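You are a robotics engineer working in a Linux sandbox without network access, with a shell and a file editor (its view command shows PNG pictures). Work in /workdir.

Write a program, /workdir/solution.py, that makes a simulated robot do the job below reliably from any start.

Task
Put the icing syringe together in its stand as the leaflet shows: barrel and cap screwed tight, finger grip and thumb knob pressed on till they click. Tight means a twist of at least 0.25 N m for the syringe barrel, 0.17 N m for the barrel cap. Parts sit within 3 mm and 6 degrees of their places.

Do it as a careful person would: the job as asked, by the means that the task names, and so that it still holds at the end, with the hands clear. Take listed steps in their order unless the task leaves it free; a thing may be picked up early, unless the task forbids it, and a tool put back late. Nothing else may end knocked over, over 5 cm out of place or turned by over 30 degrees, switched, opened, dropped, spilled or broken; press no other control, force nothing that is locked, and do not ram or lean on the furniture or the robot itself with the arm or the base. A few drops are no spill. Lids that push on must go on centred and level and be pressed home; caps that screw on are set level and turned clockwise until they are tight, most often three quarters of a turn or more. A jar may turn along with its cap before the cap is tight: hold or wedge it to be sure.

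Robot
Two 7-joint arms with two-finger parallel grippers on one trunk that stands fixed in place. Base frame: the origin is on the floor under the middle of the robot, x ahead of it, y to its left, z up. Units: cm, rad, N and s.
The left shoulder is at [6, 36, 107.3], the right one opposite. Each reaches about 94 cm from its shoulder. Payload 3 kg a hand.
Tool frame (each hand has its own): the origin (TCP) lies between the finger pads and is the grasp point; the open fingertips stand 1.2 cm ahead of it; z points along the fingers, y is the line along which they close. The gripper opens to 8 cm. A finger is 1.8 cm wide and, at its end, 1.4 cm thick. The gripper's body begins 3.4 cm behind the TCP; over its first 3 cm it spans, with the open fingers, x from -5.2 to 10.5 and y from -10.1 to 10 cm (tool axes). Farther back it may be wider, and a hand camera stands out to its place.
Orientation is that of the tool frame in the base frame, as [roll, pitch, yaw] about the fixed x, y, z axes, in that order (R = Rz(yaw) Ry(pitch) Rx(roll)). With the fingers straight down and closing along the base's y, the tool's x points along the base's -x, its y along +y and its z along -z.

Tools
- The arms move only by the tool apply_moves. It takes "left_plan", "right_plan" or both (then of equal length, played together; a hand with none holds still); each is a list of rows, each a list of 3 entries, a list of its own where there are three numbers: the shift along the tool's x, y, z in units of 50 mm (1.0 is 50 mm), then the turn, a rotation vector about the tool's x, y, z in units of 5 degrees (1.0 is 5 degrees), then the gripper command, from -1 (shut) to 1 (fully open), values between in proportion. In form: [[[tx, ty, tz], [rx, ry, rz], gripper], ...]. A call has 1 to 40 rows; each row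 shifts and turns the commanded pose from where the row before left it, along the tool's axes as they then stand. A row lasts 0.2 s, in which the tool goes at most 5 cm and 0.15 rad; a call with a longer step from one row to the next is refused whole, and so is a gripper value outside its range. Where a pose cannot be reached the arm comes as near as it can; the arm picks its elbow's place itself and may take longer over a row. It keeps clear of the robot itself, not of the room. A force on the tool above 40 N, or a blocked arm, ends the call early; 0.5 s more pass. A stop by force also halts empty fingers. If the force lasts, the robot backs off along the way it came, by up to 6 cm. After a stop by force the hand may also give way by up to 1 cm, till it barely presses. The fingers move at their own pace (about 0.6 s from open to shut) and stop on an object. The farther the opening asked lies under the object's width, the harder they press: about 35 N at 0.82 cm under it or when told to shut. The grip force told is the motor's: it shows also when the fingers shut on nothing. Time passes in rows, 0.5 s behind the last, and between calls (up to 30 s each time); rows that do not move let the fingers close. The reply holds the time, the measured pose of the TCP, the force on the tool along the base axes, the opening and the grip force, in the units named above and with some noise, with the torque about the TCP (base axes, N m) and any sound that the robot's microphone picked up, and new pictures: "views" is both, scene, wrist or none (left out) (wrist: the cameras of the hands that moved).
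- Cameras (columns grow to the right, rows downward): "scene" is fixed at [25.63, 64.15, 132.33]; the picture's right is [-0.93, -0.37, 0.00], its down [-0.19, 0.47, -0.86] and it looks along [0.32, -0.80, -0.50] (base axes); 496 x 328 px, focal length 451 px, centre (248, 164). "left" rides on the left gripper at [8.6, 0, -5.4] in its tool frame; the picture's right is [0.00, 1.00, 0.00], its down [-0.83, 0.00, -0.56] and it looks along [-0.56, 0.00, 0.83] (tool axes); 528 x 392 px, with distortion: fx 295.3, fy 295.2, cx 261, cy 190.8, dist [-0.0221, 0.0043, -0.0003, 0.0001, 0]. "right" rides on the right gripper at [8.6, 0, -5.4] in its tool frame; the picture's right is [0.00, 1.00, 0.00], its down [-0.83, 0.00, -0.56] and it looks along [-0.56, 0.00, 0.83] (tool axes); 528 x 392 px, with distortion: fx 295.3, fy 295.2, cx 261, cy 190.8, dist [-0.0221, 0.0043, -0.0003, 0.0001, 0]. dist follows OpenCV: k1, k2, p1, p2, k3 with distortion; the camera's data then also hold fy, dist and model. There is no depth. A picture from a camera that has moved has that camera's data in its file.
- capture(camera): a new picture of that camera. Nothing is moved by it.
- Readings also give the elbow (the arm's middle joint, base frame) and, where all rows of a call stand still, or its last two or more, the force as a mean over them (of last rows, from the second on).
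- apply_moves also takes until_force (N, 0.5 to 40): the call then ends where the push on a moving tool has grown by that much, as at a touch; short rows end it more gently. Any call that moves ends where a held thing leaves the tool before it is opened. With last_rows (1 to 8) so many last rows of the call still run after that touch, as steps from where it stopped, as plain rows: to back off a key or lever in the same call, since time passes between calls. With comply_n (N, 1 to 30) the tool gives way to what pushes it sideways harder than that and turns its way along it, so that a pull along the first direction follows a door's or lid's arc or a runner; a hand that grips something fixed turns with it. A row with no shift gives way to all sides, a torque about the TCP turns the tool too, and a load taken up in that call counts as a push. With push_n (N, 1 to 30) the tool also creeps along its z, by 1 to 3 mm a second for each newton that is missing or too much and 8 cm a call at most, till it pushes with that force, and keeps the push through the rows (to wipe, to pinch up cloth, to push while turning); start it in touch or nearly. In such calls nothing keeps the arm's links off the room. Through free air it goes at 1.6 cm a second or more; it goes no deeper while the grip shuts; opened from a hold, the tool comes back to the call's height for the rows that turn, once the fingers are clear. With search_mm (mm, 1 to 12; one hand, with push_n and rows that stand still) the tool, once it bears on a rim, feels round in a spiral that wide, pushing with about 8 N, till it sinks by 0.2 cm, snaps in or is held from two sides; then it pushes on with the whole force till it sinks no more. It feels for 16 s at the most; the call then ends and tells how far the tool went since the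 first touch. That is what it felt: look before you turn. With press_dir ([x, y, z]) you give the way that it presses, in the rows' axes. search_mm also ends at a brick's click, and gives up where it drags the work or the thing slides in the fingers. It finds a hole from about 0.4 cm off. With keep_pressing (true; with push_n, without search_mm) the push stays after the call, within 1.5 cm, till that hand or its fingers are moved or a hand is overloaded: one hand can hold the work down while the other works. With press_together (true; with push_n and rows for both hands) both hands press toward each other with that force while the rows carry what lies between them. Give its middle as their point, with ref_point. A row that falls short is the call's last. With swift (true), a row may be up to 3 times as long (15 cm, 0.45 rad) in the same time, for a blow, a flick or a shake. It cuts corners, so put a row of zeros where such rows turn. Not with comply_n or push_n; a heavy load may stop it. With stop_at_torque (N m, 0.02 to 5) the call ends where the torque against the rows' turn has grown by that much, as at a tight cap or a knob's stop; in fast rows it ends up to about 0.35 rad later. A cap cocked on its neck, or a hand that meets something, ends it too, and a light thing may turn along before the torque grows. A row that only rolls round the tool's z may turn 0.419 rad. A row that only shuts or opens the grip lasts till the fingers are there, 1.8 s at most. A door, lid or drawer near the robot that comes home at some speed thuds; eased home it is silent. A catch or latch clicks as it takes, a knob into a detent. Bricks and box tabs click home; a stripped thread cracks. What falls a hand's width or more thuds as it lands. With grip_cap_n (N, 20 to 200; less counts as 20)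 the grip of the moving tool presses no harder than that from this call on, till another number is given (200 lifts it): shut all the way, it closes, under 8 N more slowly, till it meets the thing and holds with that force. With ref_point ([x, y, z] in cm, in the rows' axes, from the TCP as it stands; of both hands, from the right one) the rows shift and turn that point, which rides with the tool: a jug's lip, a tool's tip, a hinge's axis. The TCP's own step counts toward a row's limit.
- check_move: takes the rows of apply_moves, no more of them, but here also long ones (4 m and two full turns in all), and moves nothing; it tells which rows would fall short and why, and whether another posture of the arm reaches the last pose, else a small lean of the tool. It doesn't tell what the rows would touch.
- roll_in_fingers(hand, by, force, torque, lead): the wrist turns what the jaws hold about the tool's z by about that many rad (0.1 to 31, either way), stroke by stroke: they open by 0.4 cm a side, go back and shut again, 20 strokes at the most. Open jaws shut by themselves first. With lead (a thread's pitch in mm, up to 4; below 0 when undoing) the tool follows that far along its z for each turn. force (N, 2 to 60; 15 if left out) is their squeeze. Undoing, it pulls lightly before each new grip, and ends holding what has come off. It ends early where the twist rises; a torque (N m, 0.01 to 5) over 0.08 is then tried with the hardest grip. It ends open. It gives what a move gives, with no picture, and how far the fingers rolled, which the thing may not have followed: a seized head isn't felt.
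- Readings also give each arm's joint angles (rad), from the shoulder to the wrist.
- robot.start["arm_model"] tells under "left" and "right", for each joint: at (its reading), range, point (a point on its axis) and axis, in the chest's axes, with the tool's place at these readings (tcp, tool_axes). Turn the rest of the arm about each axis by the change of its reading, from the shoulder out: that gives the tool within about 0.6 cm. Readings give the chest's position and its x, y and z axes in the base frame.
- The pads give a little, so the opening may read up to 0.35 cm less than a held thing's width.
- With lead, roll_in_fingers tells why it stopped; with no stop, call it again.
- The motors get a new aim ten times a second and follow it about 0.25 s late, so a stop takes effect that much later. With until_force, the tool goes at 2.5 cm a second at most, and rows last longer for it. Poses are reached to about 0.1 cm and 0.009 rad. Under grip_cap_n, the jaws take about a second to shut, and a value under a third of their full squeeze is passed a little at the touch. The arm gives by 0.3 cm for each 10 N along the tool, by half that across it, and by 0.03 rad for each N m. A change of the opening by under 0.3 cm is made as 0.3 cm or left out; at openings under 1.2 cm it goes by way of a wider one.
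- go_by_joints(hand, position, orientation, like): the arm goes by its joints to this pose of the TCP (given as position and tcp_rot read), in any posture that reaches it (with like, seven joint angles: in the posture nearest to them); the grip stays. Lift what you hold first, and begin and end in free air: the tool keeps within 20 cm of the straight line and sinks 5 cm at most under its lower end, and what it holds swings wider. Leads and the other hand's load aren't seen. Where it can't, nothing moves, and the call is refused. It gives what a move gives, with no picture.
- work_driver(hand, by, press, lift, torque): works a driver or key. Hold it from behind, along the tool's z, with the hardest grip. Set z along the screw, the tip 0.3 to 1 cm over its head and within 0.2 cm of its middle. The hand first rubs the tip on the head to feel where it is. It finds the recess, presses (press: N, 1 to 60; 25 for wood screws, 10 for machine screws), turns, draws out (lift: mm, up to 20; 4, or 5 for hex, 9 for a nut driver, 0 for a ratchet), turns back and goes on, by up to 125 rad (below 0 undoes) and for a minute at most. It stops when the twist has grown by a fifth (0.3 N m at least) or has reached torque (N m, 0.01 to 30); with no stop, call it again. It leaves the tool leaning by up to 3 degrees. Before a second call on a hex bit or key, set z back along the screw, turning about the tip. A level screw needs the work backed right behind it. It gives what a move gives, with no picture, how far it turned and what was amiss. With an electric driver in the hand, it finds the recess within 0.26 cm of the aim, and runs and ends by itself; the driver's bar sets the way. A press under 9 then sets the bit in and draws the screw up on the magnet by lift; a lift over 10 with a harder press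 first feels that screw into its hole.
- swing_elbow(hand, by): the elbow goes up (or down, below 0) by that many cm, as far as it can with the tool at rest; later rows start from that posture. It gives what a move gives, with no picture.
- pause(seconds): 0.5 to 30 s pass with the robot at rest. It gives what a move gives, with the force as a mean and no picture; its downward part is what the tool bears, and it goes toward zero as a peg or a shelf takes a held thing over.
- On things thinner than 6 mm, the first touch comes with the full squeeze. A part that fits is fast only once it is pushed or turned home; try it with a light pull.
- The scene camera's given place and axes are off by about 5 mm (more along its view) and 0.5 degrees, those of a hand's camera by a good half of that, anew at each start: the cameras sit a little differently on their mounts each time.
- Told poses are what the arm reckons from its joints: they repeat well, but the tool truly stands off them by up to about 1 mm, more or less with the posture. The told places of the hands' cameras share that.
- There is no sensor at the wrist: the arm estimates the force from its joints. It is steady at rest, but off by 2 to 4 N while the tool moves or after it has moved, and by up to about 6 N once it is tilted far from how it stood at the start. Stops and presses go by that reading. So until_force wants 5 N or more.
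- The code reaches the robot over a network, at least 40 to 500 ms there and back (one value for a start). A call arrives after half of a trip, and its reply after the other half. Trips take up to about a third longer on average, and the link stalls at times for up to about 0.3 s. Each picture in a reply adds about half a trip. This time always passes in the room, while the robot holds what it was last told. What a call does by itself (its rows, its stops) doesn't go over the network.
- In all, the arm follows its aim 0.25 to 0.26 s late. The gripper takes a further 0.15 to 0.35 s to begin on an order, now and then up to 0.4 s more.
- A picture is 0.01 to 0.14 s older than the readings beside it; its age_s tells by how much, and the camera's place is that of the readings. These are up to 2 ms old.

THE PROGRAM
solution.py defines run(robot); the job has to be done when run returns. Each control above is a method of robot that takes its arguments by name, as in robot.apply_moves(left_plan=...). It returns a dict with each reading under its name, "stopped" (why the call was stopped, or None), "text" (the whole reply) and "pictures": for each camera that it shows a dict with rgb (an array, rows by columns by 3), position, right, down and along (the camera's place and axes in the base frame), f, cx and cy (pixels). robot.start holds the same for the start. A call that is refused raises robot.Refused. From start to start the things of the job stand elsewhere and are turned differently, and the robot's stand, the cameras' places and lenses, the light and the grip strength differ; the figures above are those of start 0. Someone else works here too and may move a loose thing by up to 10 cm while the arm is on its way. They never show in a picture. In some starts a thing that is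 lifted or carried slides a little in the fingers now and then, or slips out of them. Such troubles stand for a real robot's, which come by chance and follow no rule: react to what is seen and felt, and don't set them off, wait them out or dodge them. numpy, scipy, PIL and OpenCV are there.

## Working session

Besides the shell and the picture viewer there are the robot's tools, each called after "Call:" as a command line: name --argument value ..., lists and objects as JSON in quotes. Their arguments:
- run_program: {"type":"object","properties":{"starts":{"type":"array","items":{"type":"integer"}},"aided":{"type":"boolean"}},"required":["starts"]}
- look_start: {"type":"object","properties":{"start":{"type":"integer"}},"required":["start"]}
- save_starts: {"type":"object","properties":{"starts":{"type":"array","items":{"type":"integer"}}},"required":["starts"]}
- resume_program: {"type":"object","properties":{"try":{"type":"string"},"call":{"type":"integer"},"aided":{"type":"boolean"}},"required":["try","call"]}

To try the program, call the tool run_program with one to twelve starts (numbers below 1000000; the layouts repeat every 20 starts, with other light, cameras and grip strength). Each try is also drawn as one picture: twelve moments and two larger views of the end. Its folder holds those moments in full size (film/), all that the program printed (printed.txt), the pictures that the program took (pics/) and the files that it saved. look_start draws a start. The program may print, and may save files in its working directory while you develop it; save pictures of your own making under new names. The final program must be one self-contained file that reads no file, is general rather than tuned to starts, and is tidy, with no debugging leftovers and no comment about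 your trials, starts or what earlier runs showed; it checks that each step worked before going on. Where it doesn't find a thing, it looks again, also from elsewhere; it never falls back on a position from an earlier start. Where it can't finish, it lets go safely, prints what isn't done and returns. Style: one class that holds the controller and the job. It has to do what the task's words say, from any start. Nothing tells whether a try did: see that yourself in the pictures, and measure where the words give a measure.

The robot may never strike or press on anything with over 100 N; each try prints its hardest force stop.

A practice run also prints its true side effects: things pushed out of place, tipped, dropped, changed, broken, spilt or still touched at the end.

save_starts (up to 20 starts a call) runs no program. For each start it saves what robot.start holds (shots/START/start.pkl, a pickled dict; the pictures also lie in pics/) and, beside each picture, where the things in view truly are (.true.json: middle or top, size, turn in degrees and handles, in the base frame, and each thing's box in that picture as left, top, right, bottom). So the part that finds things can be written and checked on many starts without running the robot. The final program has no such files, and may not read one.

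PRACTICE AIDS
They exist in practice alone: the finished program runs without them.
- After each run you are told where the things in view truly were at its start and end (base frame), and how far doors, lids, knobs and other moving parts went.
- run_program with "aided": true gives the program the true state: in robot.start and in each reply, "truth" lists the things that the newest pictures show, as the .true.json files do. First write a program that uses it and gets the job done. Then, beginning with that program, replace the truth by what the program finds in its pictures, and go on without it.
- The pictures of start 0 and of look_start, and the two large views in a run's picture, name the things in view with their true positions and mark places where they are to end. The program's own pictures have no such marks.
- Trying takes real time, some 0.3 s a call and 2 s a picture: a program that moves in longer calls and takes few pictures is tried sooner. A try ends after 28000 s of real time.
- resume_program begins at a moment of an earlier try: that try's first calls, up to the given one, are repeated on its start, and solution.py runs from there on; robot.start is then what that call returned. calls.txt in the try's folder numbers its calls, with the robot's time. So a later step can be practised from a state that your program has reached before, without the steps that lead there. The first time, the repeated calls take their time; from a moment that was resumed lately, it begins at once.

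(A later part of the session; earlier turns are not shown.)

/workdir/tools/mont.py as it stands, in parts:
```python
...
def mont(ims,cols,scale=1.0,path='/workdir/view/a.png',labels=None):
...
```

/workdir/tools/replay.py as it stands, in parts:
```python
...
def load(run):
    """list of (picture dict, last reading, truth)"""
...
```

View /workdir/runs/044_start248/film.png

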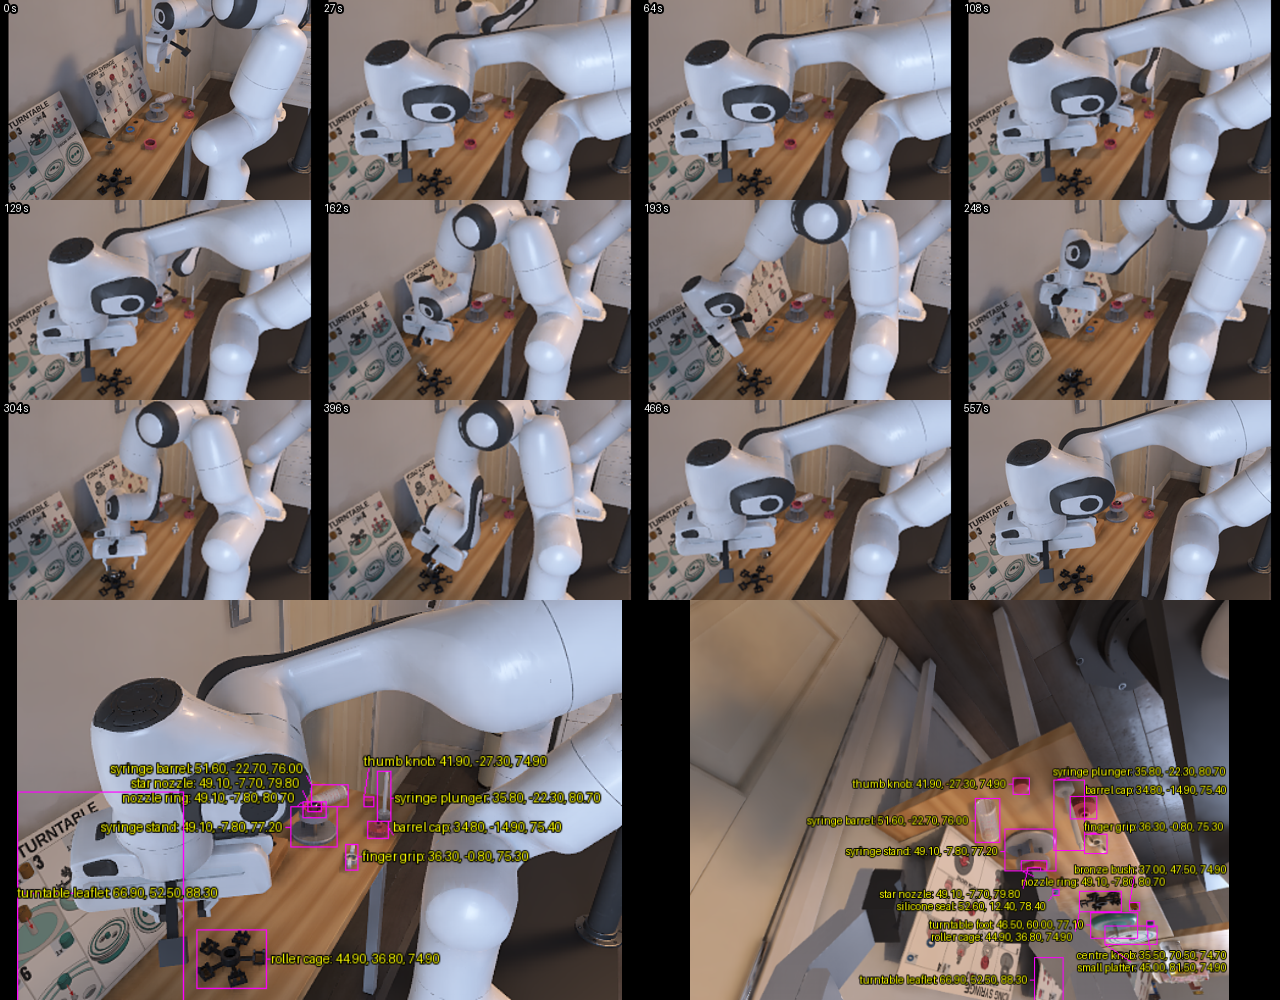

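View /workdir/runs/044_start249/film.png

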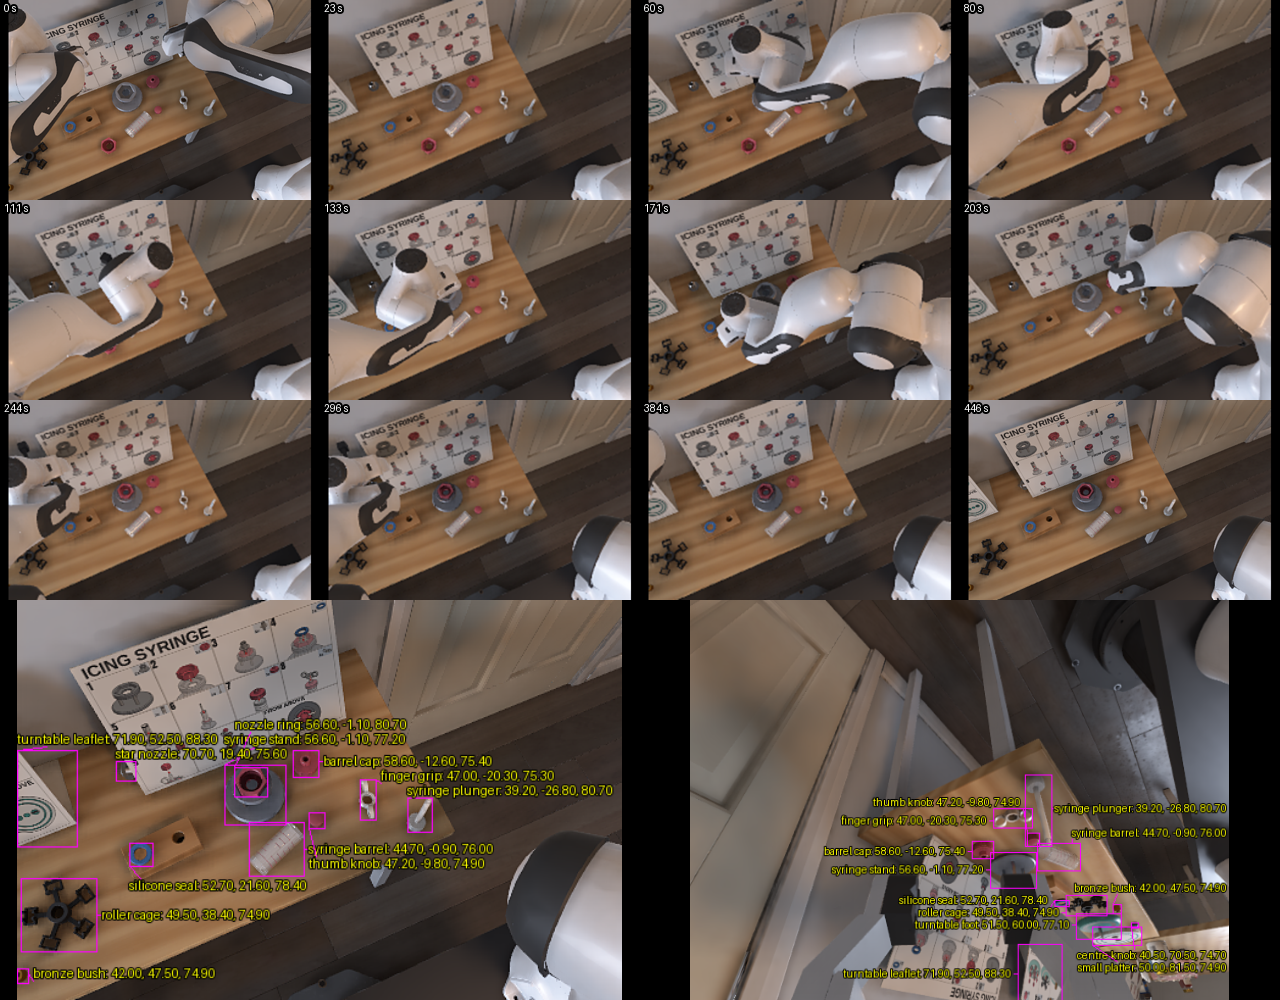

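```bash
cd /workdir; sed -n 200,300p runs/044_start248/calls.txt | awk '{printf "%s:%s:%s ", $1,$2,substr($4,1,3)}'; echo; python - <<'E'
import json,glob,numpy as np
for run in('044_start248','044_start249'):
    print(run)
    for f in sorted(glob.glob('/workdir/runs/%s/pics/*.json'%run))[15:]:
        p=json.load(open(f)); a=np.array(p['along']); pos=np.array(p['position'])
        R=np.array([p['right'],p['down'],p['along']]).T
        C=np.array([[0,1,0],[-.83,0,-.56],[-.56,0,.83]]).T; T=R@np.linalg.inv(C); tcp=pos-T@[8.6,0,-5.4]
        print(f.split('/')[-1][:-5],np.round(tcp,1).tolist(),'z',np.round(T[:,2],2).tolist(),'x',np.round(T[:,0],2).tolist())
E
cat tools/mont.py
```

```text
200:387.3:app 201:387.6:cap 202:389.5:app 203:390.6:app 204:394.6:app 205:396.1:app 206:399.6:app 207:401.2:app 208:401.6:che 209:405.6:app 210:405.8:cap 211:406.2:che 212:409.1:app 213:409.4:cap 214:414.1:che 215:418.6:app 216:418.9:cap 217:419.3:che 218:424.4:app 219:424.7:cap 220:425.0:che 221:428.6:app 222:428.8:cap 223:434.2:che 224:440.2:app 225:440.4:cap 226:440.8:che 227:443.6:app 228:443.8:cap 229:445.8:app 230:446.9:app 231:448.1:app 232:450.2:app 233:451.8:app 234:453.1:app 235:453.5:che 236:455.6:app 237:455.9:cap 238:457.7:app 239:459.3:app 240:460.7:app 241:462.2:app 242:462.6:che 243:465.6:app 244:465.9:che 245:471.5:app 246:471.7:cap 247:472.1:che 248:474.4:app 249:474.7:cap 250:479.2:che 251:481.4:app 252:481.6:cap 253:482.0:che 254:486.2:app 255:486.4:cap 256:486.8:che 257:492.8:app 258:493.0:cap 259:498.9:che 260:505.4:app 261:505.6:cap 262:506.1:che 263:508.8:app 264:509.1:cap 265:511.0:app 266:513.1:app 267:514.9:app 268:516.2:app 269:516.5:che 270:521.1:app 271:521.3:cap 272:521.7:che 273:526.1:app 274:526.3:cap 275:528.4:app 276:531.1:app 277:532.5:app 278:534.0:app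 279:536.4:app 280:538.8:app 281:540.4:app 282:541.3:app 283:542.3:app 284:543.3:app 285:544.2:app 286:545.2:app 287:546.2:app 288:546.5:che 289:546.7:che 290:547.0:che 291:547.2:che 292:547.5:che 293:547.8:che 294:548.7:app 295:553.5:go_ 296:553.7:che 297:556.5:app 
044_start248
053_left [50.0, -9.7, 92.1] z [-0.2, 0.36, -0.91] x [-0.46, 0.78, 0.42]
057_left [47.6, -9.5, 92.1] z [0.32, 0.27, -0.91] x [0.69, 0.59, 0.42]
064_right [42.0, 14.2, 84.3] z [0.0, -0.0, -1.0] x [-0.01, -1.0, 0.0]
067_right [41.6, 14.4, 84.5] z [0.01, 0.0, -1.0] x [-0.99, -0.16, -0.01]
076_right [49.0, -7.7, 85.3] z [0.0, 0.01, -1.0] x [-0.25, -0.97, -0.01]
079_right [48.9, -7.6, 85.4] z [-0.0, 0.0, -1.0] x [-1.0, 0.07, 0.0]
091_right [49.0, -7.6, 87.8] z [-0.0, -0.0, -1.0] x [-0.03, -1.0, 0.0]
094_right [48.9, -7.6, 87.8] z [0.0, 0.01, -1.0] x [-0.99, -0.13, -0.0]
100_left [54.8, 25.3, 88.0] z [0.0, 0.0, -1.0] x [-1.0, 0.04, -0.0]
104_left [54.8, 25.3, 88.0] z [0.0, -0.0, -1.0] x [-0.13, 0.99, -0.0]
113_left [54.8, 25.2, 88.0] z [0.0, -0.0, -1.0] x [-0.74, 0.68, -0.0]
117_left [54.8, 25.2, 88.0] z [0.0, -0.0, -1.0] x [0.14, 0.99, -0.0]
120_left [60.7, 27.3, 98.3] z [0.16, 0.06, -0.98] x [0.92, 0.34, 0.17]
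124_left [54.8, 24.9, 99.1] z [-0.07, 0.41, -0.91] x [-0.17, 0.89, 0.41]
127_left [55.0, 25.3, 99.2] z [-0.33, -0.27, -0.9] x [-0.69, -0.58, 0.42]
131_left [52.4, 37.8, 88.4] z [-0.16, -0.28, -0.95] x [-0.49, -0.81, 0.32]
134_left [53.4, 34.8, 88.5] z [-0.3, 0.12, -0.95] x [-0.88, 0.34, 0.32]
145_left [52.9, 29.6, 99.2] z [0.21, 0.37, -0.91] x [0.45, 0.78, 0.42]
149_left [53.2, 29.8, 99.2] z [-0.41, -0.0, -0.91] x [-0.91, -0.0, 0.41]
152_left [51.9, 23.6, 98.3] z [-0.02, -0.16, -0.98] x [-0.17, -0.97, 0.17]
155_left [49.0, 32.1, 85.6] z [-0.3, -0.08, -0.95] x [-0.41, -0.89, 0.2]
159_left [47.5, 34.2, 88.5] z [-0.12, 0.28, -0.95] x [-0.95, 0.24, 0.19]
167_left [47.7, 34.2, 99.1] z [-0.42, 0.0, -0.91] x [-0.91, -0.01, 0.42]
171_left [47.6, 34.0, 99.2] z [-0.07, 0.41, -0.91] x [-0.15, 0.89, 0.42]
174_left [53.8, 34.2, 98.3] z [0.17, -0.0, -0.98] x [0.98, 0.01, 0.17]
177_left [49.2, 37.1, 89.1] z [0.16, 0.06, -0.98] x [0.92, 0.34, 0.17]
181_left [48.3, 34.6, 88.9] z [-0.07, 0.42, -0.91] x [-0.16, 0.89, 0.42]
184_left [49.5, 37.9, 88.9] z [-0.33, -0.27, -0.91] x [-0.69, -0.58, 0.42]
188_left [51.3, 35.5, 86.8] z [-0.56, -0.24, -0.79] x [-0.8, -0.09, 0.59]
191_left [47.5, 33.1, 92.8] z [-0.33, 0.52, -0.79] x [-0.22, 0.77, 0.6]
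200_left [46.3, 35.7, 89.0] z [-0.21, 0.36, -0.91] x [-0.46, 0.78, 0.42]
203_left [47.2, 38.1, 88.9] z [-0.39, -0.14, -0.91] x [-0.85, -0.31, 0.41]
206_left [44.9, 39.5, 88.8] z [0.07, -0.41, -0.91] x [0.15, -0.89, 0.42]
210_left [41.7, 32.2, 95.9] z [-0.58, 0.74, -0.34] x [0.22, 0.54, 0.81]
213_left [40.1, 37.9, 89.9] z [0.27, 0.9, -0.33] x [0.56, 0.14, 0.81]
222_left [50.6, 28.7, 85.4] z [0.15, 0.35, -0.92] x [0.84, 0.44, 0.3]
225_left [50.1, 31.0, 85.3] z [0.37, 0.09, -0.92] x [0.84, -0.44, 0.3]
229_left [47.1, 33.7, 91.2] z [-0.32, 0.33, -0.89] x [-0.94, 0.04, 0.35]
232_left [46.7, 35.6, 94.2] z [0.28, 0.37, -0.88] x [-0.12, 0.93, 0.35]
242_left [47.9, 26.8, 85.3] z [0.06, 0.51, -0.86] x [-0.92, -0.31, -0.25]
245_left [47.1, 28.9, 85.4] z [0.45, 0.25, -0.86] x [-0.78, 0.57, -0.24]
249_left [47.2, 29.1, 99.1] z [-0.2, -0.36, -0.91] x [-0.45, -0.79, 0.42]
252_left [47.2, 28.7, 99.1] z [-0.21, 0.36, -0.91] x [-0.45, 0.79, 0.41]
255_left [52.1, 32.9, 98.4] z [0.13, 0.12, -0.98] x [0.75, 0.63, 0.18]
258_left [46.8, 33.4, 91.7] z [-0.27, -0.12, -0.96] x [-0.83, -0.48, 0.29]
262_left [46.3, 35.1, 88.6] z [-0.25, 0.15, -0.96] x [-0.86, 0.41, 0.29]
271_left [46.2, 24.0, 80.1] z [-0.29, 0.01, -0.96] x [-0.96, -0.0, 0.29]
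281_right [45.5, 25.4, 85.2] z [0.65, -0.38, -0.66] x [0.57, -0.32, 0.75]
284_right [45.2, 24.2, 88.3] z [0.75, 0.01, -0.66] x [0.66, -0.0, 0.75]
287_right [45.1, 24.1, 99.2] z [0.4, 0.14, -0.9] x [0.85, 0.31, 0.43]
290_right [46.2, 17.9, 98.3] z [0.03, -0.16, -0.99] x [0.17, -0.97, 0.17]
294_right [45.2, 24.0, 99.1] z [-0.22, 0.35, -0.91] x [-0.46, 0.79, 0.41]
297_right [47.1, 27.0, 85.5] z [0.15, -0.28, -0.95] x [0.42, -0.85, 0.32]
300_right [45.8, 25.2, 88.5] z [0.31, -0.05, -0.95] x [0.94, -0.15, 0.32]
308_right [48.8, -8.2, 92.7] z [0.21, 0.68, -0.7] x [-0.2, -0.67, -0.71]
311_right [48.4, -7.5, 92.9] z [0.71, -0.07, -0.7] x [-0.7, 0.08, -0.71]
044_start249
055_left [57.7, -2.7, 92.2] z [-0.21, 0.36, -0.91] x [-0.46, 0.78, 0.42]
060_left [55.1, -2.3, 92.2] z [0.32, 0.27, -0.91] x [0.7, 0.58, 0.42]
064_left [41.9, 11.8, 84.4] z [-0.0, 0.0, -1.0] x [0.72, -0.7, -0.0]
068_left [41.9, 11.6, 84.4] z [-0.0, 0.0, -1.0] x [0.81, 0.59, -0.0]
080_left [55.0, 0.6, 98.3] z [0.12, -0.1, -0.99] x [0.75, -0.64, 0.16]
084_left [50.1, 4.4, 99.1] z [0.21, 0.36, -0.91] x [0.45, 0.79, 0.42]
087_left [44.3, 6.8, 98.4] z [-0.16, 0.06, -0.98] x [-0.92, 0.34, 0.17]
094_right [47.1, 8.9, 83.4] z [-0.0, 0.0, -1.0] x [0.39, -0.92, -0.01]
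097_right [47.2, 9.1, 83.4] z [-0.0, -0.0, -1.0] x [0.97, 0.22, -0.0]
106_right [57.6, -21.5, 77.8] z [0.01, 0.01, -1.0] x [-0.76, -0.64, -0.01]
114_right [57.6, -21.4, 84.5] z [-0.01, -0.0, -1.0] x [0.01, -1.0, 0.0]
117_right [57.6, -21.4, 87.5] z [0.01, 0.0, -1.0] x [-0.98, -0.17, -0.01]
125_right [56.7, -1.0, 85.5] z [-0.0, 0.0, -1.0] x [-0.96, 0.27, 0.0]
128_right [56.8, -1.1, 88.5] z [0.0, 0.0, -1.0] x [-0.45, -0.89, -0.01]
136_right [56.8, -1.0, 90.8] z [-0.0, 0.0, -1.0] x [0.4, -0.92, -0.0]
140_right [56.8, -1.0, 87.7] z [-0.0, 0.01, -1.0] x [-0.83, -0.56, -0.0]
146_left [68.7, 22.8, 90.0] z [0.42, 0.0, -0.91] x [0.91, -0.0, 0.42]
152_right [70.4, 22.3, 93.5] z [0.78, 0.41, -0.47] x [0.41, 0.22, 0.88]
159_left [68.8, 23.0, 90.1] z [0.42, 0.01, -0.91] x [0.91, 0.0, 0.42]
163_left [65.5, 20.8, 89.7] z [-0.05, -0.0, -1.0] x [-0.39, 0.92, 0.02]
166_left [65.1, 23.6, 92.8] z [-0.05, 0.03, -1.0] x [0.13, 0.99, 0.02]
175_left [62.9, 27.0, 91.0] z [0.0, 0.0, -1.0] x [-0.99, 0.13, -0.0]
178_left [62.9, 27.1, 88.0] z [-0.0, -0.0, -1.0] x [-0.04, 1.0, -0.0]
181_left [62.9, 27.1, 95.0] z [-0.0, -0.0, -1.0] x [-0.04, 1.0, -0.0]
183_left [62.9, 27.1, 101.9] z [-0.0, -0.0, -1.0] x [-0.04, 1.0, -0.0]
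186_left [62.9, 27.1, 108.1] z [-0.0, -0.0, -1.0] x [-0.04, 1.0, -0.0]
188_left [62.9, 27.1, 108.1] z [-0.0, -0.0, -1.0] x [-0.04, 1.0, -0.0]
191_left [62.9, 27.1, 108.1] z [-0.0, -0.0, -1.0] x [-0.04, 1.0, -0.0]
193_left [62.9, 27.1, 108.1] z [-0.0, -0.0, -1.0] x [-0.04, 1.0, -0.0]
195_left [62.9, 27.1, 108.1] z [-0.0, -0.0, -1.0] x [-0.04, 1.0, -0.0]
198_left [62.9, 27.1, 108.1] z [-0.0, -0.0, -1.0] x [-0.04, 1.0, -0.0]
200_left [62.9, 27.1, 108.1] z [-0.0, -0.0, -1.0] x [-0.04, 1.0, -0.0]
203_left [62.9, 27.1, 108.1] z [-0.0, -0.0, -1.0] x [-0.04, 1.0, -0.0]
import sys,pickle,numpy as np,cv2
def mont(ims,cols,scale=1.0,path='/workdir/view/a.png',labels=None):
    ims=[cv2.resize(i,None,fx=scale,fy=scale,interpolation=cv2.INTER_CUBIC) if scale!=1 else i.copy() for i in ims]
    h=max(i.shape[0] for i in ims); w=max(i.shape[1] for i in ims); rows=-(-len(ims)//cols)
    W=np.zeros((rows*h,cols*w,3),np.uint8)
    for k,i in enumerate(ims):
        i=np.ascontiguousarray(i)
        if labels: cv2.putText(i,str(labels[k]),(3,13),0,0.45,(0,0,0),3); cv2.putText(i,str(labels[k]),(3,13),0,0.45,(255,255,0),1)
        W[k//cols*h:k//cols*h+i.shape[0],k%cols*w:k%cols*w+i.shape[1]]=i
    cv2.imwrite(path,W[...,::-1])
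```

```bash
cd /workdir; python - <<'E'
import sys,glob,cv2; sys.path[:0]=['tools']
from mont import mont
def m(run,lo,hi,path,cols,sc,crop=None):
    F=[f for f in sorted(glob.glob('runs/%s/pics/*.png'%run)) if lo<=int(f.split('/')[-1][:3])<=hi]
    mont([cv2.imread(f)[...,::-1][crop] if crop else cv2.imread(f)[...,::-1] for f in F],cols,sc,path,[f.split('/')[-1][:5] for f in F])
import numpy as np
m('044_start248',100,311,'view/a.png',8,0.62,np.s_[60:380,110:420])
m('044_start249',146,186,'view/b.png',3,0.9)
E
```

```text
(no output)
```

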